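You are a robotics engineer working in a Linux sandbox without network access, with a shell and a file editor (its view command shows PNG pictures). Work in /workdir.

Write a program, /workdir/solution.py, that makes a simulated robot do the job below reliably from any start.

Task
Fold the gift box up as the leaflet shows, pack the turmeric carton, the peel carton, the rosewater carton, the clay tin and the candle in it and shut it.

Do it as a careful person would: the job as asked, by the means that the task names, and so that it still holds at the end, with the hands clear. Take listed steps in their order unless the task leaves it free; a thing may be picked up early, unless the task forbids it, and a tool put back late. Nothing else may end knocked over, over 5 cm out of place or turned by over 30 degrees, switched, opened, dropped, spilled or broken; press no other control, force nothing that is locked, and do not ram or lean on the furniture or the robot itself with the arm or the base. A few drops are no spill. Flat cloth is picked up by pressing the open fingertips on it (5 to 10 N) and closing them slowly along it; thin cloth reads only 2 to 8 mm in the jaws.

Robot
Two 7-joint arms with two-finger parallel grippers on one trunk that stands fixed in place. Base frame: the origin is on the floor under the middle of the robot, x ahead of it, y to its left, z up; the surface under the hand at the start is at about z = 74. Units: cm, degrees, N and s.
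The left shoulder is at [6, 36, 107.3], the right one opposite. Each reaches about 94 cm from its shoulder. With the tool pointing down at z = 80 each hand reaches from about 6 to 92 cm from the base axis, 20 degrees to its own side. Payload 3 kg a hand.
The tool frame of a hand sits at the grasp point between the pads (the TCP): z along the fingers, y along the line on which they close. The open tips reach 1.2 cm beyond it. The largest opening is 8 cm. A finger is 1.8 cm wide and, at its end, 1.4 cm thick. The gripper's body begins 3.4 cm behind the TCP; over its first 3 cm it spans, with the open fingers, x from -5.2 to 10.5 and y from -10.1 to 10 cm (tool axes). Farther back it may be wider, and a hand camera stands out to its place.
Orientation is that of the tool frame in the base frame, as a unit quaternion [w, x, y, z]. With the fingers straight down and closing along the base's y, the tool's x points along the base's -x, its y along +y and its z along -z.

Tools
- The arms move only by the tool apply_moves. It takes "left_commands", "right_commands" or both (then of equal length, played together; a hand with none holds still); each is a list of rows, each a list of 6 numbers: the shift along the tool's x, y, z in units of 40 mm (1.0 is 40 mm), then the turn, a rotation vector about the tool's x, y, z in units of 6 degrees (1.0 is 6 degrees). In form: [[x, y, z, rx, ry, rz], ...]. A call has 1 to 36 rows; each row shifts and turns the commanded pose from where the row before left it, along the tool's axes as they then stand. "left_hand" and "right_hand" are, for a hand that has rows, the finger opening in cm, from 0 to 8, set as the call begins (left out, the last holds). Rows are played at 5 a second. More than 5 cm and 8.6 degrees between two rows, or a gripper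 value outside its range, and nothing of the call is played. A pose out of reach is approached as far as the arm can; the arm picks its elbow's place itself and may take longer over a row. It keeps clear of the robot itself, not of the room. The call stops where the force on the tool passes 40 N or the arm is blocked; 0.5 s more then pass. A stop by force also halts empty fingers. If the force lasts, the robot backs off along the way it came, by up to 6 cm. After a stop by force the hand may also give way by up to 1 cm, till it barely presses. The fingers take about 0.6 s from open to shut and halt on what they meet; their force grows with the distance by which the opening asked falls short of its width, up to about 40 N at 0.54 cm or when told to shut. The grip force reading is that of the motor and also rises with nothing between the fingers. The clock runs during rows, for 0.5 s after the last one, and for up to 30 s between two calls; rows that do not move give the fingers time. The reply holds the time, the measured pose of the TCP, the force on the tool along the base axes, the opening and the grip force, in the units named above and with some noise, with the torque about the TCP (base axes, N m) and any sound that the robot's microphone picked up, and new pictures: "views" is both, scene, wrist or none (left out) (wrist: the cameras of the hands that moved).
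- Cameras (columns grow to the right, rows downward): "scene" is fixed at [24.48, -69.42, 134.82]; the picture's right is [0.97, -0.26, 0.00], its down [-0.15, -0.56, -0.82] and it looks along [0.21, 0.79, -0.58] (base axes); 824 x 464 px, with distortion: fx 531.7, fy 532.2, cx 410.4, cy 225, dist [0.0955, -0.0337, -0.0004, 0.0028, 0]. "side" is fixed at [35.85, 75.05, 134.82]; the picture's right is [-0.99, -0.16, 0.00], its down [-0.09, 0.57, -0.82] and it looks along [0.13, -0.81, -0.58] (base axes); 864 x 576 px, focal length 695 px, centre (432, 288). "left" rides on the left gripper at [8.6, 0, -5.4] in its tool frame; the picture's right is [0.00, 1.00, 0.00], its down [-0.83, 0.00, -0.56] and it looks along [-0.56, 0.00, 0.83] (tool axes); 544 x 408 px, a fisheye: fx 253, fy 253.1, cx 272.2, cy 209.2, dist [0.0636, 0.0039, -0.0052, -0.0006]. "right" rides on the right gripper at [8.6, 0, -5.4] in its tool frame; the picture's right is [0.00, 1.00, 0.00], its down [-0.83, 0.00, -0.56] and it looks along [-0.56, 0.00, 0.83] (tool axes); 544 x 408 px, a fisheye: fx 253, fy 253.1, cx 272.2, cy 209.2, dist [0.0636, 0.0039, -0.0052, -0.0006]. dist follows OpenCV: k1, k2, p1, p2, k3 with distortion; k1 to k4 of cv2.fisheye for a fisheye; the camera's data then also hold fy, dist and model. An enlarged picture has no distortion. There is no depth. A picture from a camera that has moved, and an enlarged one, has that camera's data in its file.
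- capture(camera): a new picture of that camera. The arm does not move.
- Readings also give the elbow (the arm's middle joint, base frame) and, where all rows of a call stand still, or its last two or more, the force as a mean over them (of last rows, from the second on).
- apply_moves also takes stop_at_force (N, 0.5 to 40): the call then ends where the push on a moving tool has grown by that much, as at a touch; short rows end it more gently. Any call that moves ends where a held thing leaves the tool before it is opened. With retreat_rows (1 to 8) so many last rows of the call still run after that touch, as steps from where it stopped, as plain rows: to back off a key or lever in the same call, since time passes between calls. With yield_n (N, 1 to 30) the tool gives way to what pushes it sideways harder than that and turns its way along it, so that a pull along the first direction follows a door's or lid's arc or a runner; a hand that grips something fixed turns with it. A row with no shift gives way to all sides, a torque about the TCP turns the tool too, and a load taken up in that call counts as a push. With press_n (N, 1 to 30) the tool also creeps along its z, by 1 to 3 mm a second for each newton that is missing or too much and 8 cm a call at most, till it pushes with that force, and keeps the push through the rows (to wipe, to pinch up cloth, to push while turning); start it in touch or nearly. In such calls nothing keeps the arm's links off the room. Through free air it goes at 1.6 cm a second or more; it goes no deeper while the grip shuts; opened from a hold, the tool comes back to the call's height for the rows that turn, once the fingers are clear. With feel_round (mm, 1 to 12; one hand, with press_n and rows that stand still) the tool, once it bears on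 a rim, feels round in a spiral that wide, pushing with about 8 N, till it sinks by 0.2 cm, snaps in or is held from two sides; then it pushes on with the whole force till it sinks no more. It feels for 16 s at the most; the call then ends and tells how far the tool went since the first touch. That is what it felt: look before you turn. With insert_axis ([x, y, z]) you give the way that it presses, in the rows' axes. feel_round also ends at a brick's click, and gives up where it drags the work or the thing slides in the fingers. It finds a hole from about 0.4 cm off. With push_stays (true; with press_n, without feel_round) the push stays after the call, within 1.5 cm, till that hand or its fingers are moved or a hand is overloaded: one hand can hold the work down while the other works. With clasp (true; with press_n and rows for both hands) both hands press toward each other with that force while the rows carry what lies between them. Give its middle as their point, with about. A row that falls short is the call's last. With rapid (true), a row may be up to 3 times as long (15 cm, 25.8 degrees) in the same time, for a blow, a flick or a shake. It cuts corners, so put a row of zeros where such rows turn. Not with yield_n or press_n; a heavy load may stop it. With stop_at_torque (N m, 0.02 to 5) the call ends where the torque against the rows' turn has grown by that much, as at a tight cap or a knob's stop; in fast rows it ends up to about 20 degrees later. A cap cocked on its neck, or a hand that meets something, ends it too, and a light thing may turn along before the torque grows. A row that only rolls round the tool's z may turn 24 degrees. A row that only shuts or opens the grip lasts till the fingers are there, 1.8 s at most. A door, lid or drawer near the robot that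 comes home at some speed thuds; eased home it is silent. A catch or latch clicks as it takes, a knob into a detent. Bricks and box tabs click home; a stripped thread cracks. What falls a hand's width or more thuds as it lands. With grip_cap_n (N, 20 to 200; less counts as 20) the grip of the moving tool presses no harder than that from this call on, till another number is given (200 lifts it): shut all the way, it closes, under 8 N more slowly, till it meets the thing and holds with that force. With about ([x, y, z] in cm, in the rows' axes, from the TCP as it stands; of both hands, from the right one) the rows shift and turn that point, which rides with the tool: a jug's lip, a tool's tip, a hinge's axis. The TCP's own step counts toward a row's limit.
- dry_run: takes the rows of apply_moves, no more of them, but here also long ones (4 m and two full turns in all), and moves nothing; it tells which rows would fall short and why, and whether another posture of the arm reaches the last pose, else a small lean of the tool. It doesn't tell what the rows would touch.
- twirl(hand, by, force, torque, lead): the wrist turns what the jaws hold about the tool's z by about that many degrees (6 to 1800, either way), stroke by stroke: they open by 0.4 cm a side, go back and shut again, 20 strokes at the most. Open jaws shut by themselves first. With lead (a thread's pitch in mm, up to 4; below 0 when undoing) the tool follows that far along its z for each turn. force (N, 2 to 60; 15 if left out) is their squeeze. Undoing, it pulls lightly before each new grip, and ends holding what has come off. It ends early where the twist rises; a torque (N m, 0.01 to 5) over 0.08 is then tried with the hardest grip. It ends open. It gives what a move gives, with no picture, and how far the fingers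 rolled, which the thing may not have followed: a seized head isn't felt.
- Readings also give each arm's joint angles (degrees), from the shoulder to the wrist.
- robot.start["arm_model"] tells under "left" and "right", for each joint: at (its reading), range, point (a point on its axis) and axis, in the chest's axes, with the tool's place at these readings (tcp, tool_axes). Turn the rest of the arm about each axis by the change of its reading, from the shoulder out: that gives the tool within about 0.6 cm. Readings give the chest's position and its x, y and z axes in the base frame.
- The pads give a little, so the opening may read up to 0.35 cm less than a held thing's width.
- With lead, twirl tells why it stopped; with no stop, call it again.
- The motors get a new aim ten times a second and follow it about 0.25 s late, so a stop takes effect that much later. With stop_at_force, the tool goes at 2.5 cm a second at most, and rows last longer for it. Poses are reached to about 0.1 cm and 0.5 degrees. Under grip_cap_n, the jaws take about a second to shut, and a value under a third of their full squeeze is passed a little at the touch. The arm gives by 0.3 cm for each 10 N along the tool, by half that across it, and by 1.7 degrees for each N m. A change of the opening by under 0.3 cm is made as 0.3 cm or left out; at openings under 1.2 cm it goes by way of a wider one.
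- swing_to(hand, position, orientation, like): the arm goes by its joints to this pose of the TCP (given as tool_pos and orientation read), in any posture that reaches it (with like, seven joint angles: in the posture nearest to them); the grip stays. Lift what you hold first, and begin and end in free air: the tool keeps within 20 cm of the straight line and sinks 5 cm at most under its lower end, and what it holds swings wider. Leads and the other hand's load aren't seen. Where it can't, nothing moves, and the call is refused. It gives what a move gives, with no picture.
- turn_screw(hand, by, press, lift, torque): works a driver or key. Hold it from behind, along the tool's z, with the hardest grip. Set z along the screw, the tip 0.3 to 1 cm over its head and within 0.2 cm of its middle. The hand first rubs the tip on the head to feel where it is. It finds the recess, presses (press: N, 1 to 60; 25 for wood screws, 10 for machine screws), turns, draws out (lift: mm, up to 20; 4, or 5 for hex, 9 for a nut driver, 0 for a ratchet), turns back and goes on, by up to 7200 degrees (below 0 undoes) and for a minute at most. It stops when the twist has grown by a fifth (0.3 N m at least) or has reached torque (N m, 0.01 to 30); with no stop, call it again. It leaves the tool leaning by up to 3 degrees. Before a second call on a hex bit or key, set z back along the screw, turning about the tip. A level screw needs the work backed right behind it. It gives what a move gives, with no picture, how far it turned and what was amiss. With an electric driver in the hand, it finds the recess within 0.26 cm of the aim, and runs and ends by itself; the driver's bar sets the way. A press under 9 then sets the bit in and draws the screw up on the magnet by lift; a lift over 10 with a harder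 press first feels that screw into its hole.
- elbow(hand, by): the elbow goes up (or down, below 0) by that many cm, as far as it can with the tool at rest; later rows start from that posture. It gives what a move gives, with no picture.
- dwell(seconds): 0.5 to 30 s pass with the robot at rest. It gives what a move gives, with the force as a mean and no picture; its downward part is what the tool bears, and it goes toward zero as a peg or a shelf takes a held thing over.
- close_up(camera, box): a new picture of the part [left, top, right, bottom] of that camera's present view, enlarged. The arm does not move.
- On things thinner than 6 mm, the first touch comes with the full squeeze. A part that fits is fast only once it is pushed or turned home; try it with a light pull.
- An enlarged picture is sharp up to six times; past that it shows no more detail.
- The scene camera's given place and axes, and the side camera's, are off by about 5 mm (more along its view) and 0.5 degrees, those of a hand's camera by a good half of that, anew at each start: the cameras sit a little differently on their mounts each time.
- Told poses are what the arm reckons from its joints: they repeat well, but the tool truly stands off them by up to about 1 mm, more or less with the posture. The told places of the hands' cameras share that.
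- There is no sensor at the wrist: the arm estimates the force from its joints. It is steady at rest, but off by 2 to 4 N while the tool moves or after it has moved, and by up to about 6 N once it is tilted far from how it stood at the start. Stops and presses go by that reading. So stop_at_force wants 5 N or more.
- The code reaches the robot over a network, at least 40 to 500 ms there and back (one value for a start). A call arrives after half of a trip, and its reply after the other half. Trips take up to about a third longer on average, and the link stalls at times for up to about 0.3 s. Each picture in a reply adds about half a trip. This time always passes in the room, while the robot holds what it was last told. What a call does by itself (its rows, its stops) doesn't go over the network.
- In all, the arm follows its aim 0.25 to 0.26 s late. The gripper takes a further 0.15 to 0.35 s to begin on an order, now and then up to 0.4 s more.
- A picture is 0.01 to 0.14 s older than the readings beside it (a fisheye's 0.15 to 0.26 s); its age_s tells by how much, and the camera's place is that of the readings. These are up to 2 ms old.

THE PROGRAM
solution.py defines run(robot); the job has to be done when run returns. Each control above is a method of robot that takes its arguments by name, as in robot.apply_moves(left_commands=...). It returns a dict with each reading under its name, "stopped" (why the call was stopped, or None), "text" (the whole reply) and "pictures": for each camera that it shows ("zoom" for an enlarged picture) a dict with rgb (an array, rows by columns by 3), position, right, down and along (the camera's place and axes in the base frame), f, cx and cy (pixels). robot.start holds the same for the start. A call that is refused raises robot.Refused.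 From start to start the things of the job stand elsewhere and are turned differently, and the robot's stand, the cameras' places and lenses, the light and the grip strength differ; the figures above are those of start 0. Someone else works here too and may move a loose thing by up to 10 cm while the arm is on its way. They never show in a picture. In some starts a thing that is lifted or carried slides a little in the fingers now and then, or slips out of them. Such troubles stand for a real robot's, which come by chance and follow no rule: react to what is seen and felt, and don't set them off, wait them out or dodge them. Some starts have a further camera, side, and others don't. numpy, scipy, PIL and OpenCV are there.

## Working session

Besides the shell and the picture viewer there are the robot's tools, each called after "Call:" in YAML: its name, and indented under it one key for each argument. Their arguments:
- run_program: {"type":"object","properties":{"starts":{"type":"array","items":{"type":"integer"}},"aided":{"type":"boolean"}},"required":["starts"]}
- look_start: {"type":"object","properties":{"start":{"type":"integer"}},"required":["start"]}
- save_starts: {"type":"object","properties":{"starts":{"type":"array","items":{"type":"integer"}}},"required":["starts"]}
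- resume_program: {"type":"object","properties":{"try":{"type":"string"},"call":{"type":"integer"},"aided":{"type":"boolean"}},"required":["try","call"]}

Start 0 reads:
time_s: 0.0
left_tool_pos: [52.28, 24.78, 100.03]
left_orientation: [0.0, 0.0, 1.0, 0.0]
left_wrist_force: [0.0, 0.0, 0.0]
left_ft_torque: [0.0, 0.0, 0.0]
left_opening: 8.0
left_gripper_force: 0.2
left_joint angles: [7.5, -6.9, 6.0, 137.8, 1.0, 49.1, 12.8]
left_elbow: [10.2, 34.61, 139.71]
right_tool_pos: [53.47, -14.37, 105.98]
right_orientation: [0.0, 0.002, 1.0, 0.0]
right_wrist_force: [0.0, 0.0, 0.0]
right_ft_torque: [0.0, 0.0, 0.0]
right_opening: 8.0
right_gripper_force: 0.0
right_joint angles: [19.6, -3.7, 4.8, 124.6, 0.4, 59.1, 24.4]
right_elbow: [11.6, -33.29, 139.41]
chest position: [-0.01, 0.01, 107.3]
chest axes: [[1.0, -0.0002, 0.0], [0.0002, 1.0, 0.0], [0.0, 0.0, 1.0]]
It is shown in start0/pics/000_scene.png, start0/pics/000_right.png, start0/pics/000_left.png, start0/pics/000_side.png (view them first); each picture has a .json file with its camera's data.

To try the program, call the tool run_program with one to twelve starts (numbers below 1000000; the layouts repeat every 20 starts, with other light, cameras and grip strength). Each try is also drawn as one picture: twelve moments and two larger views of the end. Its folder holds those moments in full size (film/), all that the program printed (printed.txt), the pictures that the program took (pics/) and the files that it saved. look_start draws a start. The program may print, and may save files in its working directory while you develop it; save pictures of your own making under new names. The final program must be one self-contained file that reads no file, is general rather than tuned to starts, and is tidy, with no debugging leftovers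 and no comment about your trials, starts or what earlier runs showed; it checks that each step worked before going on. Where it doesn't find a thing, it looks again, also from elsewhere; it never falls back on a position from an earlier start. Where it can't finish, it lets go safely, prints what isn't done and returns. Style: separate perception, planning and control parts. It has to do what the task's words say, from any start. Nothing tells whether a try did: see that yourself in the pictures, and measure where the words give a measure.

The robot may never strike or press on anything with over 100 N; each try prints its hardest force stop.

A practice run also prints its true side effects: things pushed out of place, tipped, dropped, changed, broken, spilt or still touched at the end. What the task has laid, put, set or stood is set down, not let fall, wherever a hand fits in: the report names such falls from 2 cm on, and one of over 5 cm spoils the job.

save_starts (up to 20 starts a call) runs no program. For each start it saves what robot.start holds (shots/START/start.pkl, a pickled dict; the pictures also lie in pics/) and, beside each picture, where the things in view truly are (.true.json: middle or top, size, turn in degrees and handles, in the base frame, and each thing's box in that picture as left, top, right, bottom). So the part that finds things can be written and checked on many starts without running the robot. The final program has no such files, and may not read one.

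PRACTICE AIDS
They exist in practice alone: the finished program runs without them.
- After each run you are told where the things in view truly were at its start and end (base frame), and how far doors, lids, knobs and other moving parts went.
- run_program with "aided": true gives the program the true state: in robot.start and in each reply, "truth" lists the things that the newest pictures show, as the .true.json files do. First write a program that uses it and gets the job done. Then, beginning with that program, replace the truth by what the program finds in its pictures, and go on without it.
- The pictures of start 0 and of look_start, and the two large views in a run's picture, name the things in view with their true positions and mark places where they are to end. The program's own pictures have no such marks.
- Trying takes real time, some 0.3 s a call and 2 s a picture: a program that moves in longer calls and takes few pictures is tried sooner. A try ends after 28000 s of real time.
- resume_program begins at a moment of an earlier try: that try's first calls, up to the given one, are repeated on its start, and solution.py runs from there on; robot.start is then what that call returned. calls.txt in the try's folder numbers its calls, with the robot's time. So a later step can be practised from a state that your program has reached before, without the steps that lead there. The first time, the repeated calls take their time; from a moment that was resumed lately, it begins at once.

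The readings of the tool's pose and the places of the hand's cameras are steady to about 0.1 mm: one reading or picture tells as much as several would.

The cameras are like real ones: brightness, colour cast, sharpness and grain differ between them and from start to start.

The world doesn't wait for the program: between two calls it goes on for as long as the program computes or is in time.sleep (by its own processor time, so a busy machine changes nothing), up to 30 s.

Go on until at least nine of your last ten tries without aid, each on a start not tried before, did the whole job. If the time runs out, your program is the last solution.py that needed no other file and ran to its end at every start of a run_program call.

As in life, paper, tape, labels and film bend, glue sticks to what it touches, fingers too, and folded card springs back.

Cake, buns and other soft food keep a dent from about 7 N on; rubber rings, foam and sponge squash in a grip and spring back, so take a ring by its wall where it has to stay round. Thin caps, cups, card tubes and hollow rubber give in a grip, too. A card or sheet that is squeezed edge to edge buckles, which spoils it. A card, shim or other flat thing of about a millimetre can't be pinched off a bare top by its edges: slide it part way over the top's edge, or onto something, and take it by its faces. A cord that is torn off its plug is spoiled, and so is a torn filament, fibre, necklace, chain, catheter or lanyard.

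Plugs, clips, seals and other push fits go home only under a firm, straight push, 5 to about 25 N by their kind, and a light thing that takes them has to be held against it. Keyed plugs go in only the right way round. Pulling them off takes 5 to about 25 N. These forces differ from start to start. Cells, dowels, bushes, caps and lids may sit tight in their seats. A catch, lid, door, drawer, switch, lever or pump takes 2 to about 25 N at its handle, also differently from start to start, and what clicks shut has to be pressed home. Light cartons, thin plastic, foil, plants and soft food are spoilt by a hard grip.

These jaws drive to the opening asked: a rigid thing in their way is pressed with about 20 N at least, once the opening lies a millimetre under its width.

```bash
cd /workdir; ls -laR . | head -50; cat start0/pics/*.json; nproc; free -g; python3 -c "import cv2,scipy,numpy,sys;print(cv2.__version__,scipy.__version__,numpy.__version__,sys.version)"
```

```text
.:
total 16
drwxr-xr-x  4 agent agent 4096 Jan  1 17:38 .
drwxr-xr-x 22 root  root  4096 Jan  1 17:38 ..
drwxr-xr-x  2 agent agent 4096 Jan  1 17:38 pics
drwxr-xr-x  3 agent agent 4096 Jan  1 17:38 start0

./pics:
total 8
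drwxr-xr-x 2 agent agent 4096 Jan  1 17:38 .
drwxr-xr-x 4 agent agent 4096 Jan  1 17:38 ..

./start0:
total 12
drwxr-xr-x 3 agent agent 4096 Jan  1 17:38 .
drwxr-xr-x 4 agent agent 4096 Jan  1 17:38 ..
drwxr-xr-x 2 agent agent 4096 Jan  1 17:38 pics

./start0/pics:
total 1788
drwxr-xr-x 2 agent agent   4096 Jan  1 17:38 .
drwxr-xr-x 3 agent agent   4096 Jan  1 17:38 ..
-rw-r--r-- 1 agent agent    270 Jan  1  1970 000_left.json
-rw-r--r-- 1 agent agent 322839 Jan  1  1970 000_left.png
-rw-r--r-- 1 agent agent    271 Jan  1  1970 000_right.json
-rw-r--r-- 1 agent agent 285333 Jan  1  1970 000_right.png
-rw-r--r-- 1 agent agent    274 Jan  1  1970 000_scene.json
-rw-r--r-- 1 agent agent 474329 Jan  1  1970 000_scene.png
-rw-r--r-- 1 agent agent    195 Jan  1  1970 000_side.json
-rw-r--r-- 1 agent agent 718343 Jan  1  1970 000_side.png
{"position": [43.69, 24.76, 105.46], "right": [-0.0014, 1.0, -0.0019], "down": [0.8265, 0.0022, 0.563], "along": [0.563, -0.0008, -0.8265], "f": 253.0, "cx": 272.2, "cy": 209.2, "fy": 253.1, "dist": [0.0636, 0.0039, -0.0052, -0.0006], "model": "fisheye", "age_s": 0.186}{"position": [44.87, -14.33, 111.33], "right": [0.0011, 1.0, -0.002], "down": [0.8266, 0.0002, 0.5627], "along": [0.5627, -0.0023, -0.8266], "f": 253.0, "cx": 272.2, "cy": 209.2, "fy": 253.1, "dist": [0.0636, 0.0039, -0.0052, -0.0006], "model": "fisheye", "age_s": 0.156}{"position": [24.48, -69.42, 134.82], "right": [0.9657, -0.2595, 0.0], "down": [-0.15, -0.5581, -0.8161], "along": [0.2118, 0.7881, -0.5779], "f": 531.7, "cx": 410.4, "cy": 225.0, "fy": 532.2, "dist": [0.0955, -0.0337, -0.0004, 0.0028, 0], "model": "radial", "age_s": 0.033}{"position": [35.85, 75.05, 134.82], "right": [-0.9871, -0.1604, 0.0], "down": [-0.0925, 0.5692, -0.817], "along": [0.131, -0.8064, -0.5767],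 "f": 694.8, "cx": 432.0, "cy": 288.0, "age_s": 0.025}2
               total        used        free      shared  buff/cache   available
Mem:               3           0           3           0           0           3
Swap:              0           0           0
4.12.0 1.16.1 2.3.5 3.13.15 (main, Aug  5 2026, 12:25:43) [GCC 15.3.0]
```

View /workdir/start0/pics/000_scene.png

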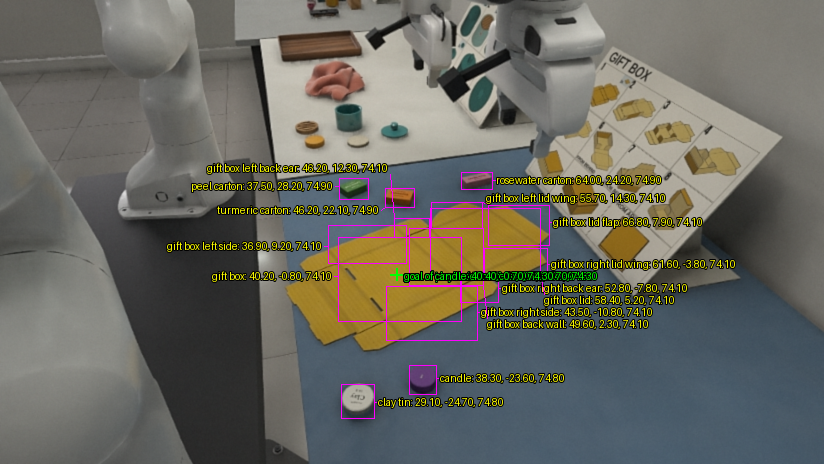

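View /workdir/start0/pics/000_side.png

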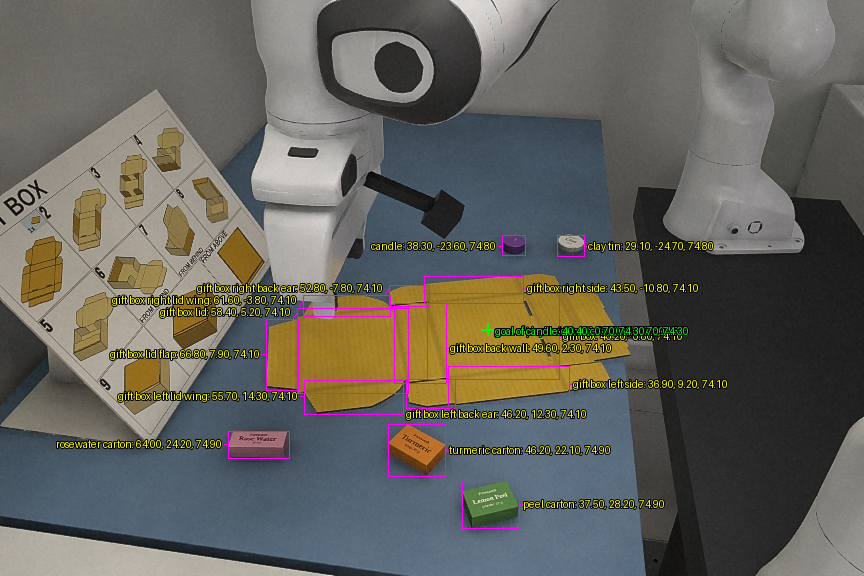

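View /workdir/start0/pics/000_left.png

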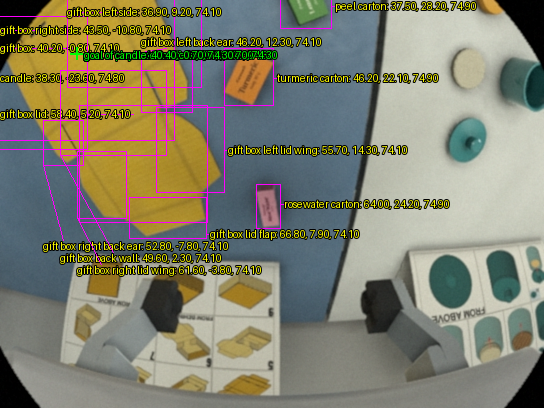

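View /workdir/start0/pics/000_right.png

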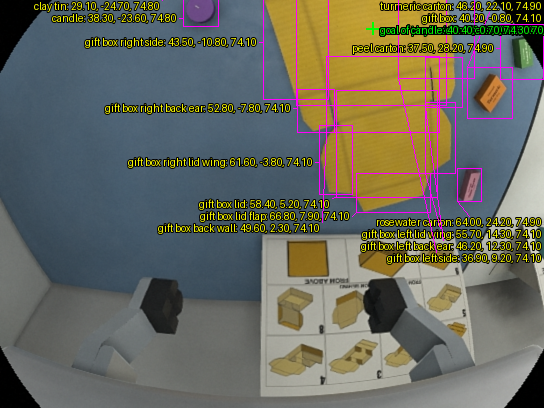

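Call:
save_starts:
  starts: [0,1,2,3,4,5,6,7,8,9,10,11,12,13,14,15,16,17,18,19]

```text
shots/0: start.pkl, pics/000_scene.true.json, pics/000_right.true.json, pics/000_left.true.json, pics/000_side.true.json
shots/1: start.pkl, pics/000_scene.true.json, pics/000_right.true.json, pics/000_left.true.json, pics/000_side.true.json
shots/2: start.pkl, pics/000_scene.true.json, pics/000_right.true.json, pics/000_left.true.json, pics/000_side.true.json
shots/3: start.pkl, pics/000_scene.true.json, pics/000_right.true.json, pics/000_left.true.json, pics/000_side.true.json
shots/4: start.pkl, pics/000_scene.true.json, pics/000_right.true.json, pics/000_left.true.json, pics/000_side.true.json
shots/5: start.pkl, pics/000_scene.true.json, pics/000_right.true.json, pics/000_left.true.json, pics/000_side.true.json
shots/6: start.pkl, pics/000_scene.true.json, pics/000_right.true.json, pics/000_left.true.json, pics/000_side.true.json
shots/7: start.pkl, pics/000_scene.true.json, pics/000_right.true.json, pics/000_left.true.json, pics/000_side.true.json
shots/8: start.pkl, pics/000_scene.true.json, pics/000_right.true.json, pics/000_left.true.json, pics/000_side.true.json
shots/9: start.pkl, pics/000_scene.true.json, pics/000_right.true.json, pics/000_left.true.json, pics/000_side.true.json
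shots/10: start.pkl, pics/000_scene.true.json, pics/000_right.true.json, pics/000_left.true.json, pics/000_side.true.json
shots/11: start.pkl, pics/000_scene.true.json, pics/000_right.true.json, pics/000_left.true.json, pics/000_side.true.json
shots/12: start.pkl, pics/000_scene.true.json, pics/000_right.true.json, pics/000_left.true.json, pics/000_side.true.json
shots/13: start.pkl, pics/000_scene.true.json, pics/000_right.true.json, pics/000_left.true.json, pics/000_side.true.json
shots/14: start.pkl, pics/000_scene.true.json, pics/000_right.true.json, pics/000_left.true.json, pics/000_side.true.json
shots/15: start.pkl, pics/000_scene.true.json, pics/000_right.true.json, pics/000_left.true.json, pics/000_side.true.json
shots/16: start.pkl, pics/000_scene.true.json, pics/000_right.true.json, pics/000_left.true.json, pics/000_side.true.json
shots/17: start.pkl, pics/000_scene.true.json, pics/000_right.true.json, pics/000_left.true.json, pics/000_side.true.json
shots/18: start.pkl, pics/000_scene.true.json, pics/000_right.true.json, pics/000_left.true.json, pics/000_side.true.json
shots/19: start.pkl, pics/000_scene.true.json, pics/000_right.true.json, pics/000_left.true.json, pics/000_side.true.json
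```

```bash
cd /workdir; ls shots/0 shots/0/pics; cat shots/0/pics/000_scene.true.json; echo; python3 -c "
import pickle,numpy as np
d=pickle.load(open('shots/0/start.pkl','rb'))
for k,v in d.items():
    if k=='pictures':
        for c,p in v.items(): print(c,{a:(b.shape if a=='rgb' else b) for a,b in p.items()})
    else: print(k,v)
"
```

```text
shots/0:
pics
start.pkl

shots/0/pics:
000_left.json
000_left.png
000_left.true.json
000_right.json
000_right.png
000_right.true.json
000_scene.json
000_scene.png
000_scene.true.json
000_side.json
000_side.png
000_side.true.json
{"time_s": 0.0, "things": [{"name": "gift box", "centre": [40.2, -0.8, 74.1], "size": [16.3, 14.8, 0.3], "yaw": -72.0, "tilt": 0, "foot_top_z": [74.0, 74.3], "box": [338, 237, 461, 321]}, {"name": "turmeric carton", "centre": [46.2, 22.1, 74.9], "size": [5.4, 3.6, 1.8], "yaw": 153.0, "tilt": 0, "foot_top_z": [74.0, 75.8], "box": [385, 188, 414, 207]}, {"name": "gift box inside", "top": [40.4, -0.7, 74.3], "size": [13.6, 11.1], "yaw": -72.0}, {"name": "peel carton", "centre": [37.5, 28.2, 74.9], "size": [5.0, 3.4, 1.8], "yaw": -155.0, "tilt": 0, "foot_top_z": [74.0, 75.8], "box": [339, 178, 368, 199]}, {"name": "rosewater carton", "centre": [64.0, 24.2, 74.9], "size": [6.2, 2.4, 1.8], "yaw": -172.0, "tilt": 0, "foot_top_z": [74.0, 75.8], "box": [461, 172, 492, 189]}, {"name": "clay tin", "centre": [29.1, -24.7, 74.8], "size": [4.2, 4.2, 1.7], "yaw": 159.0, "tilt": 0, "foot_top_z": [74.0, 75.7], "box": [341, 384, 374, 418]}, {"name": "candle", "centre": [38.3, -23.6, 74.8], "size": [3.7, 3.7, 1.6], "yaw": -138.0, "tilt": 0, "foot_top_z": [74.0, 75.6], "box": [409, 365, 436, 394]}, {"name": "gift box left lid wing", "centre": [55.7, 14.3, 74.1], "handles": [[56.3, 16.0, 74.1]], "moves": "turns", "axis":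 [0.95, 0.31, 0.0], "pivot": [56.0, 12.5, 74.1], "now": 0.0, "shut_open": [90.0, 0.0], "box": [431, 202, 482, 228]}, {"name": "gift box left back ear", "centre": [46.2, 12.3, 74.1], "handles": [[48.5, 12.0, 74.1]], "moves": "turns", "axis": [0.31, -0.95, 0.0], "pivot": [43.6, 11.5, 74.1], "now": 0.0, "shut_open": [90.0, 0.0], "box": [394, 218, 429, 237]}, {"name": "gift box right back ear", "centre": [52.8, -7.8, 74.1], "handles": [[54.6, -6.7, 74.1]], "moves": "turns", "axis": [0.31, -0.95, 0.0], "pivot": [50.2, -8.7, 74.1], "now": 0.0, "shut_open": [90.0, 0.0], "box": [460, 275, 498, 302]}, {"name": "gift box lid", "centre": [58.4, 5.2, 74.1], "moves": "turns", "axis": [0.31, -0.95, 0.0], "pivot": [51.8, 3.0, 74.1], "now": 0.0, "shut_open": [90.0, 0.0], "box": [430, 208, 540, 274]}, {"name": "gift box right side", "centre": [43.5, -10.8, 74.1], "moves": "turns", "axis": [-0.95, -0.31, 0.0], "pivot": [42.8, -8.5, 74.1], "now": -0.0, "shut_open": [90.0, 0.0], "box": [386, 286, 477, 340]}, {"name": "gift box left side", "centre": [36.9, 9.2, 74.1], "moves": "turns", "axis": [0.95, 0.31, 0.0], "pivot": [37.7, 7.0, 74.1], "now": -0.0, "shut_open": [90.0, 0.0], "box": [328, 225, 406, 263]}, {"name": "gift box lid flap", "centre": [66.8, 7.9, 74.1], "handles": [[68.0, 8.3, 74.1]], "moves": "turns", "axis": [0.31, -0.95, 0.0], "pivot": [64.9, 7.3, 74.1], "now": 0.0, "shut_open": [90.0, 0.0], "box": [488, 205, 549, 245]}, {"name": "gift box back wall", "centre": [49.6, 2.3, 74.1], "moves": "turns", "axis": [0.31, -0.95, 0.0], "pivot": [47.3, 1.5, 74.1], "now": -0.0, "shut_open": [90.0, 0.0], "box": [409, 228, 483, 285]}, {"name": "gift box right lid wing", "centre": [61.6, -3.8, 74.1], "handles": [[63.1, -4.8, 74.1]], "moves": "turns", "axis": [-0.95, -0.31, 0.0], "pivot": [60.8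, -2.1, 74.1], "now": 0.0, "shut_open": [90.0, 0.0], "box": [484, 248, 547, 277]}]}
stopped None
text time_s: 0.0
left_tool_pos: [52.28, 24.78, 100.03]
left_orientation: [0.0, 0.0, 1.0, 0.0]
left_wrist_force: [0.0, 0.0, 0.0]
left_ft_torque: [0.0, 0.0, 0.0]
left_opening: 8.0
left_gripper_force: 0.2
left_joint angles: [7.5, -6.9, 6.0, 137.8, 1.0, 49.1, 12.8]
left_elbow: [10.2, 34.61, 139.71]
right_tool_pos: [53.47, -14.37, 105.98]
right_orientation: [0.0, 0.002, 1.0, 0.0]
right_wrist_force: [0.0, 0.0, 0.0]
right_ft_torque: [0.0, 0.0, 0.0]
right_opening: 8.0
right_gripper_force: 0.0
right_joint angles: [19.6, -3.7, 4.8, 124.6, 0.4, 59.1, 24.4]
right_elbow: [11.6, -33.29, 139.41]
chest position: [-0.01, 0.01, 107.3]
chest axes: [[1.0, -0.0002, 0.0], [0.0002, 1.0, 0.0], [0.0, 0.0, 1.0]]
time_s 0.0
left_tool_pos [52.28, 24.78, 100.03]
left_orientation [0.0, 0.0, 1.0, 0.0]
left_wrist_force [0.0, 0.0, 0.0]
left_ft_torque [0.0, 0.0, 0.0]
left_opening 8.0
left_gripper_force 0.2
left_joint angles [7.5, -6.9, 6.0, 137.8, 1.0, 49.1, 12.8]
left_elbow [10.2, 34.61, 139.71]
right_tool_pos [53.47, -14.37, 105.98]
right_orientation [0.0, 0.002, 1.0, 0.0]
right_wrist_force [0.0, 0.0, 0.0]
right_ft_torque [0.0, 0.0, 0.0]
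right_opening 8.0
right_gripper_force 0.0
right_joint angles [19.6, -3.7, 4.8, 124.6, 0.4, 59.1, 24.4]
right_elbow [11.6, -33.29, 139.41]
chest position [-0.01, 0.01, 107.3]
chest axes [[1.0, -0.0002, 0.0], [0.0002, 1.0, 0.0], [0.0, 0.0, 1.0]]
scene {'position': array([ 24.48, -69.42, 134.82]), 'right': array([ 0.9657, -0.2595,  0.    ]), 'down': array([-0.15  , -0.5581, -0.8161]), 'along': array([ 0.2118,  0.7881, -0.5779]), 'f': 531.7, 'cx': 410.4, 'cy': 225.0, 'fy': 532.2, 'dist': array([ 0.0955, -0.0337, -0.0004,  0.0028,  0.    ]), 'model': 'radial', 'age_s': 0.033, 'rgb': (464, 824, 3)}
right {'position': array([ 44.87, -14.33, 111.33]), 'right': array([ 0.0011,  1.    , -0.002 ]), 'down': array([8.266e-01, 2.000e-04, 5.627e-01]), 'along': array([ 0.5627, -0.0023, -0.8266]), 'f': 253.0, 'cx': 272.2, 'cy': 209.2, 'fy': 253.1, 'dist': array([ 0.0636,  0.0039, -0.0052, -0.0006]), 'model': 'fisheye', 'age_s': 0.156, 'rgb': (408, 544, 3)}
left {'position': array([ 43.69,  24.76, 105.46]), 'right': array([-0.0014,  1.    , -0.0019]), 'down': array([0.8265, 0.0022, 0.563 ]), 'along': array([ 5.630e-01, -8.000e-04, -8.265e-01]), 'f': 253.0, 'cx': 272.2, 'cy': 209.2, 'fy': 253.1, 'dist': array([ 0.0636,  0.0039, -0.0052, -0.0006]), 'model': 'fisheye', 'age_s': 0.186, 'rgb': (408, 544, 3)}
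side {'position': array([ 35.85,  75.05, 134.82]), 'right': array([-0.9871, -0.1604,  0.    ]), 'down': array([-0.0925,  0.5692, -0.817 ]), 'along': array([ 0.131 , -0.8064, -0.5767]), 'f': 694.8, 'cx': 432.0, 'cy': 288.0, 'age_s': 0.025, 'rgb': (576, 864, 3)}
arm_model {'left': {'at': [7.5, -6.93, 6.04, 137.83, 0.96, 49.07, 12.85], 'range': [[-164.0, 164.0], [-99.0, 99.0], [-164.0, 164.0], [6.0, 174.0], [-164.0, 164.0], [-33.0, 179.0], [-209.0, 119.0]], 'point': [[6.0, 36.0, 0.0], [6.0, 36.0, 0.0], [2.22, 36.5, 31.37], [10.18, 34.57, 32.36], [43.7, 26.77, 13.43], [43.7, 26.77, 13.43], [52.28, 24.81, 2.73]], 'axis': [[0.0, 0.0, -1.0], [0.1305, 0.9914, 0.0], [0.1196, -0.0158, -0.9927], [0.2334, 0.9723, 0.0127], [-0.7365, 0.1683, 0.6551], [0.2227, 0.9749, 0.0], [0.0, 0.0, 1.0]], 'slides': [False, False, False, False, False, False, False], 'tcp': [52.28, 24.81, -7.27], 'tool_axes': [[-1.0, 0.0003, 0.0001], [0.0003, 1.0, 0.0], [0.0, 0.0, -1.0]]}, 'right': {'at': [19.59, -3.68, 4.85, 124.61, 0.36, 59.1, 24.4], 'range': [[-164.0, 164.0], [-99.0, 99.0], [-164.0, 164.0], [6.0, 174.0], [-164.0, 164.0], [-33.0, 179.0], [-209.0, 119.0]], 'point': [[6.0, -36.0, 0.0], [6.0, -36.0, 0.0], [4.09, -36.68, 31.53], [11.58, -33.27, 32.06], [45.46, -17.96, 19.39], [45.46, -17.96, 19.39], [53.48, -14.35, 8.69]], 'axis': [[0.0, 0.0, 1.0], [-0.3353, 0.9421, 0.0], [-0.0605, -0.0215, 0.9979], [-0.4136, 0.9105, -0.0054], [0.782, 0.3522, -0.5142], [-0.4106, 0.9118, 0.0], [-0.0007, -0.0003, -1.0]], 'slides': [False, False, False, False, False, False, False], 'tcp': [53.47, -14.35, -1.31], 'tool_axes': [[-1.0, 0.0028, 0.0007], [0.0028, 1.0, -0.0003], [-0.0007, -0.0003, -1.0]]}}
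```

```bash
cd /workdir; python3 -c "
import json,glob
for s in range(20):
    T={}
    for f in glob.glob(f'shots/{s}/pics/*.true.json'):
        for t in json.load(open(f))['things']: T[t['name']]=t
    print('---',s, sorted(x.split('_')[-1][:-10] for x in glob.glob(f'shots/{s}/pics/*.true.json')))
    for n,t in T.items():
        if 'moves' in t: continue
        print('  ',n,t.get('centre',t.get('top')),t['size'],t['yaw'])
    print('   parts',[n[9:] for n,t in T.items() if 'moves' in t])
"
cat > /workdir/mont.py <<'E'
import sys
from PIL import Image, ImageDraw
def mont(files,out,cols,w=None,label=True):
    ims=[Image.open(f).convert('RGB') for f in files]
    if w: ims=[i.resize((w,int(i.height*w/i.width)),Image.LANCZOS) for i in ims]
    W=max(i.width for i in ims);H=max(i.height for i in ims)
    rows=(len(ims)+cols-1)//cols
    M=Image.new('RGB',(W*cols,H*rows))
    d=ImageDraw.Draw(M)
    for k,i in enumerate(ims):
        M.paste(i,((k%cols)*W,(k//cols)*H))
        if label: d.text(((k%cols)*W+3,(k//cols)*H+3),files[k][-28:],fill=(255,0,0))
    M.save(out)
if __name__=='__main__':
    mont(sys.argv[4:],sys.argv[1],int(sys.argv[2]),int(sys.argv[3]) or None)
E
mkdir -p v; python3 mont.py v/m1.png 3 660 $(for s in $(seq 0 11); do echo shots/$s/pics/000_scene.png; done); python3 mont.py v/m2.png 3 660 $(for s in $(seq 12 19); do echo shots/$s/pics/000_scene.png; done)
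```

```text
--- 0 ['left', 'right', 'scene', 'side']
   gift box [40.2, -0.8, 74.1] [16.3, 14.8, 0.3] -72.0
   turmeric carton [46.2, 22.1, 74.9] [5.4, 3.6, 1.8] 153.0
   gift box inside [40.4, -0.7, 74.3] [13.6, 11.1] -72.0
   peel carton [37.5, 28.2, 74.9] [5.0, 3.4, 1.8] -155.0
   rosewater carton [64.0, 24.2, 74.9] [6.2, 2.4, 1.8] -172.0
   clay tin [29.1, -24.7, 74.8] [4.2, 4.2, 1.7] 159.0
   candle [38.3, -23.6, 74.8] [3.7, 3.7, 1.6] -138.0
   parts ['left lid wing', 'left back ear', 'right back ear', 'lid', 'right side', 'left side', 'lid flap', 'back wall', 'right lid wing']
--- 1 ['left', 'right', 'scene', 'side']
   gift box [37.3, 1.0, 74.1] [16.3, 14.8, 0.3] -106.0
   turmeric carton [46.4, 21.2, 74.9] [5.4, 3.6, 1.8] 1.0
   gift box inside [37.4, 0.9, 74.3] [13.6, 11.1] -106.0
   peel carton [33.0, 26.4, 74.9] [5.0, 3.4, 1.8] 62.0
   rosewater carton [49.2, 30.7, 74.9] [6.2, 2.4, 1.8] 16.0
   clay tin [38.4, -21.9, 74.8] [4.2, 4.2, 1.7] -73.0
   candle [55.4, -25.6, 74.8] [3.7, 3.7, 1.6] -81.0
   parts ['right lid wing', 'left back ear', 'left side', 'lid flap', 'right back ear', 'lid', 'left front ear', 'left lid wing', 'back wall']
--- 2 ['left', 'right', 'scene', 'side']
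   gift box [51.6, -3.4, 74.1] [16.3, 14.8, 0.3] 102.0
   turmeric carton [31.6, 9.7, 74.9] [5.4, 3.6, 1.8] 36.0
   gift box inside [51.4, -3.4, 74.3] [13.6, 11.1] 102.0
   peel carton [32.9, 19.5, 74.9] [5.0, 3.4, 1.8] -126.0
   rosewater carton [47.5, 27.4, 74.9] [6.2, 2.4, 1.8] 63.0
   clay tin [40.5, -24.0, 74.8] [4.2, 4.2, 1.7] 122.0
   candle [52.4, -22.4, 74.8] [3.7, 3.7, 1.6] -10.0
   parts ['left back ear', 'left side', 'back wall', 'left lid wing', 'left front ear', 'right side', 'right front ear', 'lid', 'right back ear']
--- 3 ['left', 'right', 'scene', 'side']
   gift box [45.1, -0.8, 74.1] [16.3, 14.8, 0.3] -96.0
   turmeric carton [51.7, 15.2, 74.9] [5.4, 3.6, 1.8] -16.0
   gift box inside [45.3, -0.8, 74.3] [13.6, 11.1] -96.0
   peel carton [40.9, 24.1, 74.9] [5.0, 3.4, 1.8] 159.0
   rosewater carton [50.3, 22.2, 74.9] [6.2, 2.4, 1.8] 11.0
   clay tin [43.6, -24.2, 74.8] [4.2, 4.2, 1.7] 99.0
   candle [56.2, -21.9, 74.8] [3.7, 3.7, 1.6] -135.0
   parts ['left side', 'left front ear', 'left back ear', 'right back ear', 'right side', 'right lid wing', 'right front ear', 'left lid wing', 'front wall']
--- 4 ['left', 'right', 'scene', 'side']
   gift box [41.0, -0.3, 74.1] [16.3, 14.8, 0.3] -103.0
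   turmeric carton [55.4, 15.5, 74.9] [5.4, 3.6, 1.8] -69.0
   gift box inside [41.1, -0.3, 74.3] [13.6, 11.1] -103.0
   peel carton [49.4, 26.0, 74.9] [5.0, 3.4, 1.8] 19.0
   rosewater carton [41.0, 19.1, 74.9] [6.2, 2.4, 1.8] 56.0
   clay tin [56.5, -21.1, 74.8] [4.2, 4.2, 1.7] -142.0
   candle [32.1, -18.3, 74.8] [3.7, 3.7, 1.6] 134.0
   parts ['right lid wing', 'right back ear', 'left side', 'lid', 'left front ear', 'lid flap', 'left back ear', 'back wall', 'right side']
--- 5 ['left', 'right', 'scene', 'side']
   gift box [45.4, -1.7, 74.1] [16.3, 14.8, 0.3] -82.0
   turmeric carton [50.8, 23.8, 74.9] [5.4, 3.6, 1.8] 115.0
   gift box inside [45.5, -1.7, 74.3] [13.6, 11.1] -82.0
   peel carton [34.7, 24.2, 74.9] [5.0, 3.4, 1.8] 78.0
   rosewater carton [29.8, 16.3, 74.9] [6.2, 2.4, 1.8] 2.0
   clay tin [49.5, -20.5, 74.8] [4.2, 4.2, 1.7] 38.0
   candle [61.8, -22.3, 74.8] [3.7, 3.7, 1.6] -109.0
   dish lid [52.5, 48.5, 75.4] [7.0, 7.0, 2.9] -90.0
   parts ['right back ear', 'right side', 'left back ear', 'right lid wing', 'left lid wing', 'left side', 'back wall', 'right front ear']
--- 6 ['left', 'right', 'scene', 'side']
   gift box [43.6, -4.9, 74.1] [16.3, 14.8, 0.3] -110.0
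   turmeric carton [28.7, 16.6, 74.9] [5.4, 3.6, 1.8] -65.0
   gift box inside [43.7, -5.0, 74.3] [13.6, 11.1] -110.0
   peel carton [63.9, 6.2, 74.9] [5.0, 3.4, 1.8] 140.0
   rosewater carton [41.1, 25.8, 74.9] [6.2, 2.4, 1.8] -5.0
   clay tin [50.6, -28.1, 74.8] [4.2, 4.2, 1.7] -95.0
   candle [51.9, -37.3, 74.8] [3.7, 3.7, 1.6] 170.0
   dish lid [52.5, 48.5, 75.4] [7.0, 7.0, 2.9] -90.0
   loofah pad [42.5, 45.5, 74.5] [5.5, 5.5, 1.0] -90.0
   parts ['right lid wing', 'right back ear', 'lid flap', 'lid', 'left side', 'left back ear', 'right side']
--- 7 ['left', 'right', 'scene', 'side']
   gift box [43.2, -10.7, 74.1] [16.3, 14.8, 0.3] -95.0
   turmeric carton [45.3, 9.9, 74.9] [5.4, 3.6, 1.8] 49.0
   gift box inside [43.4, -10.8, 74.3] [13.6, 11.1] -95.0
   peel carton [42.9, 22.0, 74.9] [5.0, 3.4, 1.8] 134.0
   rosewater carton [31.1, 10.3, 74.9] [6.2, 2.4, 1.8] -106.0
   clay tin [50.4, -39.5, 74.8] [4.2, 4.2, 1.7] 16.0
   candle [39.8, -39.1, 74.8] [3.7, 3.7, 1.6] -106.0
   parts ['left back ear', 'left lid wing', 'left side', 'right back ear', 'right side', 'right lid wing', 'back wall', 'lid', 'left front ear']
--- 8 ['left', 'right', 'scene', 'side']
   gift box [55.3, -5.7, 74.1] [16.3, 14.8, 0.3] 78.0
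   turmeric carton [29.4, 23.0, 74.9] [5.4, 3.6, 1.8] -116.0
   gift box inside [55.1, -5.7, 74.3] [13.6, 11.1] 78.0
   peel carton [43.1, 24.5, 74.9] [5.0, 3.4, 1.8] -35.0
   rosewater carton [51.8, 15.8, 74.9] [6.2, 2.4, 1.8] -41.0
   clay tin [48.2, -28.8, 74.8] [4.2, 4.2, 1.7] -133.0
   candle [38.8, -20.8, 74.8] [3.7, 3.7, 1.6] -159.0
   parts ['left back ear', 'left side', 'left lid wing', 'left front ear', 'back wall', 'right side', 'lid', 'right back ear', 'front wall']
--- 9 ['left', 'right', 'scene', 'side']
   gift box [44.7, -3.8, 74.1] [16.3, 14.8, 0.3] -102.0
   turmeric carton [32.3, 29.8, 74.9] [5.4, 3.6, 1.8] -131.0
   gift box inside [44.8, -3.9, 74.3] [13.6, 11.1] -102.0
   peel carton [54.7, 31.2, 74.9] [5.0, 3.4, 1.8] 178.0
   rosewater carton [64.1, 12.5, 74.9] [6.2, 2.4, 1.8] 143.0
   clay tin [29.3, -19.2, 74.8] [4.2, 4.2, 1.7] -143.0
   candle [33.7, -28.7, 74.8] [3.7, 3.7, 1.6] -166.0
   dish lid [52.5, 53.5, 75.4] [7.0, 7.0, 2.9] -90.0
   loofah pad [42.5, 50.5, 74.5] [5.5, 5.5, 1.0] -90.0
   parts ['right lid wing', 'lid', 'right back ear', 'lid flap', 'back wall', 'left back ear', 'left side']
--- 10 ['left', 'right', 'scene', 'side']
   gift box [44.2, -1.8, 74.1] [16.3, 14.8, 0.3] -106.0
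   turmeric carton [41.7, 31.3, 74.9] [5.4, 3.6, 1.8] 96.0
   gift box inside [44.3, -1.9, 74.3] [13.6, 11.1] -106.0
   peel carton [45.2, 21.4, 74.9] [5.0, 3.4, 1.8] 70.0
   rosewater carton [32.2, 23.8, 74.9] [6.2, 2.4, 1.8] -128.0
   clay tin [30.3, -17.3, 74.8] [4.2, 4.2, 1.7] -6.0
   candle [42.2, -20.9, 74.8] [3.7, 3.7, 1.6] -163.0
   dish lid [52.5, 53.5, 75.4] [7.0, 7.0, 2.9] -90.0
   parts ['right lid wing', 'right back ear', 'lid', 'back wall', 'right side', 'lid flap', 'left lid wing', 'left back ear']
--- 11 ['left', 'right', 'scene', 'side']
   gift box [46.8, 5.5, 74.1] [16.3, 14.8, 0.3] -84.0
   turmeric carton [50.7, 40.5, 74.9] [5.4, 3.6, 1.8] 95.0
   gift box inside [47.0, 5.5, 74.3] [13.6, 11.1] -84.0
   peel carton [49.1, 24.5, 74.9] [5.0, 3.4, 1.8] 35.0
   rosewater carton [63.1, 26.4, 74.9] [6.2, 2.4, 1.8] 26.0
   clay tin [28.8, -12.1, 74.8] [4.2, 4.2, 1.7] 10.0
   candle [51.6, -18.2, 74.8] [3.7, 3.7, 1.6] -148.0
   loofah pad [42.5, 60.5, 74.5] [5.5, 5.5, 1.0] -90.0
   dish lid [52.5, 63.5, 75.4] [7.0, 7.0, 2.9] -90.0
   parts ['left side', 'left back ear', 'right lid wing', 'right back ear', 'left front ear', 'left lid wing', 'right side']
--- 12 ['left', 'right', 'scene', 'side']
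   gift box [42.3, -9.1, 74.1] [16.3, 14.8, 0.3] -90.0
   turmeric carton [31.9, 24.2, 74.9] [5.4, 3.6, 1.8] 34.0
   gift box inside [42.4, -9.1, 74.3] [13.6, 11.1] -90.0
   peel carton [34.4, 9.8, 74.9] [5.0, 3.4, 1.8] -48.0
   rosewater carton [51.7, 16.7, 74.9] [6.2, 2.4, 1.8] -21.0
   clay tin [46.4, -30.3, 74.8] [4.2, 4.2, 1.7] 81.0
   candle [32.7, -38.6, 74.8] [3.7, 3.7, 1.6] 27.0
   parts ['right back ear', 'right lid wing', 'right side', 'left back ear', 'left lid wing', 'back wall', 'lid', 'right front ear', 'left side']
--- 13 ['left', 'right', 'scene', 'side']
   gift box [40.2, -2.3, 74.1] [16.3, 14.8, 0.3] -78.0
   turmeric carton [36.4, 18.2, 74.9] [5.4, 3.6, 1.8] 41.0
   gift box inside [40.3, -2.3, 74.3] [13.6, 11.1] -78.0
   peel carton [70.5, 25.2, 74.9] [5.0, 3.4, 1.8] 136.0
   rosewater carton [48.9, 23.9, 74.9] [6.2, 2.4, 1.8] -5.0
   clay tin [46.0, -22.2, 74.8] [4.2, 4.2, 1.7] 2.0
   candle [59.6, -26.4, 74.8] [3.7, 3.7, 1.6] -73.0
   dish lid [52.5, 53.5, 75.4] [7.0, 7.0, 2.9] -90.0
   parts ['right back ear', 'left lid wing', 'right lid wing', 'right side', 'left back ear', 'lid flap', 'right front ear', 'lid']
--- 14 ['left', 'right', 'scene', 'side']
   gift box [39.2, -3.4, 74.1] [16.3, 14.8, 0.3] -104.0
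   turmeric carton [64.6, 14.8, 74.9] [5.4, 3.6, 1.8] -68.0
   gift box inside [39.4, -3.5, 74.3] [13.6, 11.1] -104.0
   peel carton [44.2, 17.5, 74.9] [5.0, 3.4, 1.8] -133.0
   rosewater carton [40.0, 26.2, 74.9] [6.2, 2.4, 1.8] -131.0
   clay tin [29.9, -23.5, 74.8] [4.2, 4.2, 1.7] -136.0
   candle [44.6, -27.7, 74.8] [3.7, 3.7, 1.6] -119.0
   parts ['right lid wing', 'left back ear', 'left side', 'left lid wing', 'lid flap', 'right back ear', 'lid', 'left front ear', 'back wall']
--- 15 ['left', 'right', 'scene', 'side']
   gift box [54.1, 1.0, 74.1] [16.3, 14.8, 0.3] 79.0
   turmeric carton [29.7, 27.7, 74.9] [5.4, 3.6, 1.8] 86.0
   gift box inside [53.9, 1.0, 74.3] [13.6, 11.1] 79.0
   peel carton [59.2, 26.0, 74.9] [5.0, 3.4, 1.8] 116.0
   rosewater carton [40.0, 21.5, 74.9] [6.2, 2.4, 1.8] 74.0
   clay tin [30.7, -30.5, 74.8] [4.2, 4.2, 1.7] -60.0
   candle [58.5, -23.5, 74.8] [3.7, 3.7, 1.6] -62.0
   parts ['right side', 'right back ear', 'left front ear', 'left side', 'right front ear', 'right lid wing', 'left back ear', 'back wall', 'front wall']
--- 16 ['left', 'right', 'scene', 'side']
   gift box [41.1, 9.4, 74.1] [16.3, 14.8, 0.3] -102.0
   turmeric carton [49.4, 37.4, 74.9] [5.4, 3.6, 1.8] 19.0
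   gift box inside [41.2, 9.4, 74.3] [13.6, 11.1] -102.0
   peel carton [65.0, 25.5, 74.9] [5.0, 3.4, 1.8] 26.0
   rosewater carton [33.4, 36.3, 74.9] [6.2, 2.4, 1.8] 172.0
   clay tin [42.1, -9.8, 74.8] [4.2, 4.2, 1.7] -178.0
   candle [63.1, -18.9, 74.8] [3.7, 3.7, 1.6] -71.0
   parts ['right side', 'right back ear', 'right front ear', 'back wall', 'right lid wing', 'front wall', 'left side', 'wall top', 'left front ear']
--- 17 ['left', 'right', 'scene', 'side']
   gift box [43.4, 4.7, 74.1] [16.3, 14.8, 0.3] -124.0
   turmeric carton [26.0, 17.1, 74.9] [5.4, 3.6, 1.8] -137.0
   gift box inside [43.5, 4.6, 74.3] [13.6, 11.1] -124.0
   peel carton [32.1, 30.0, 74.9] [5.0, 3.4, 1.8] 98.0
   rosewater carton [58.2, 23.2, 74.9] [6.2, 2.4, 1.8] 151.0
   clay tin [44.2, -16.4, 74.8] [4.2, 4.2, 1.7] 165.0
   candle [59.4, -25.9, 74.8] [3.7, 3.7, 1.6] 177.0
   parts ['right lid wing', 'right back ear', 'left front ear', 'left side', 'lid', 'lid flap', 'back wall', 'left back ear', 'right side']
--- 18 ['left', 'right', 'scene', 'side']
   gift box [47.5, 2.9, 74.1] [16.3, 14.8, 0.3] -124.0
   turmeric carton [45.3, 32.9, 74.9] [5.4, 3.6, 1.8] -78.0
   gift box inside [47.6, 2.8, 74.3] [13.6, 11.1] -124.0
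   peel carton [63.1, 17.7, 74.9] [5.0, 3.4, 1.8] -126.0
   rosewater carton [31.4, 27.5, 74.9] [6.2, 2.4, 1.8] 1.0
   clay tin [53.8, -29.4, 74.8] [4.2, 4.2, 1.7] -17.0
   candle [31.2, -29.0, 74.8] [3.7, 3.7, 1.6] -106.0
   parts ['right lid wing', 'right back ear', 'lid', 'lid flap', 'back wall', 'right side', 'left lid wing', 'left back ear', 'left front ear']
--- 19 ['left', 'right', 'scene', 'side']
   gift box [38.5, -4.2, 74.1] [16.3, 14.8, 0.3] -73.0
   turmeric carton [57.7, 22.1, 74.9] [5.4, 3.6, 1.8] -98.0
   gift box inside [38.7, -4.2, 74.3] [13.6, 11.1] -73.0
   peel carton [41.5, 16.8, 74.9] [5.0, 3.4, 1.8] -24.0
   rosewater carton [28.4, 13.1, 74.9] [6.2, 2.4, 1.8] 50.0
   clay tin [44.5, -23.9, 74.8] [4.2, 4.2, 1.7] -59.0
   candle [68.1, -19.4, 74.8] [3.7, 3.7, 1.6] 71.0
   dish lid [52.5, 43.5, 75.4] [7.0, 7.0, 2.9] -90.0
   box leaflet [84.2, -11.5, 87.3] [42.0, 19.3, 26.5] -94.0
   loofah pad [42.5, 40.5, 74.5] [5.5, 5.5, 1.0] -90.0
   parts ['left lid wing', 'lid flap', 'left back ear', 'lid', 'right back ear', 'right lid wing']
```

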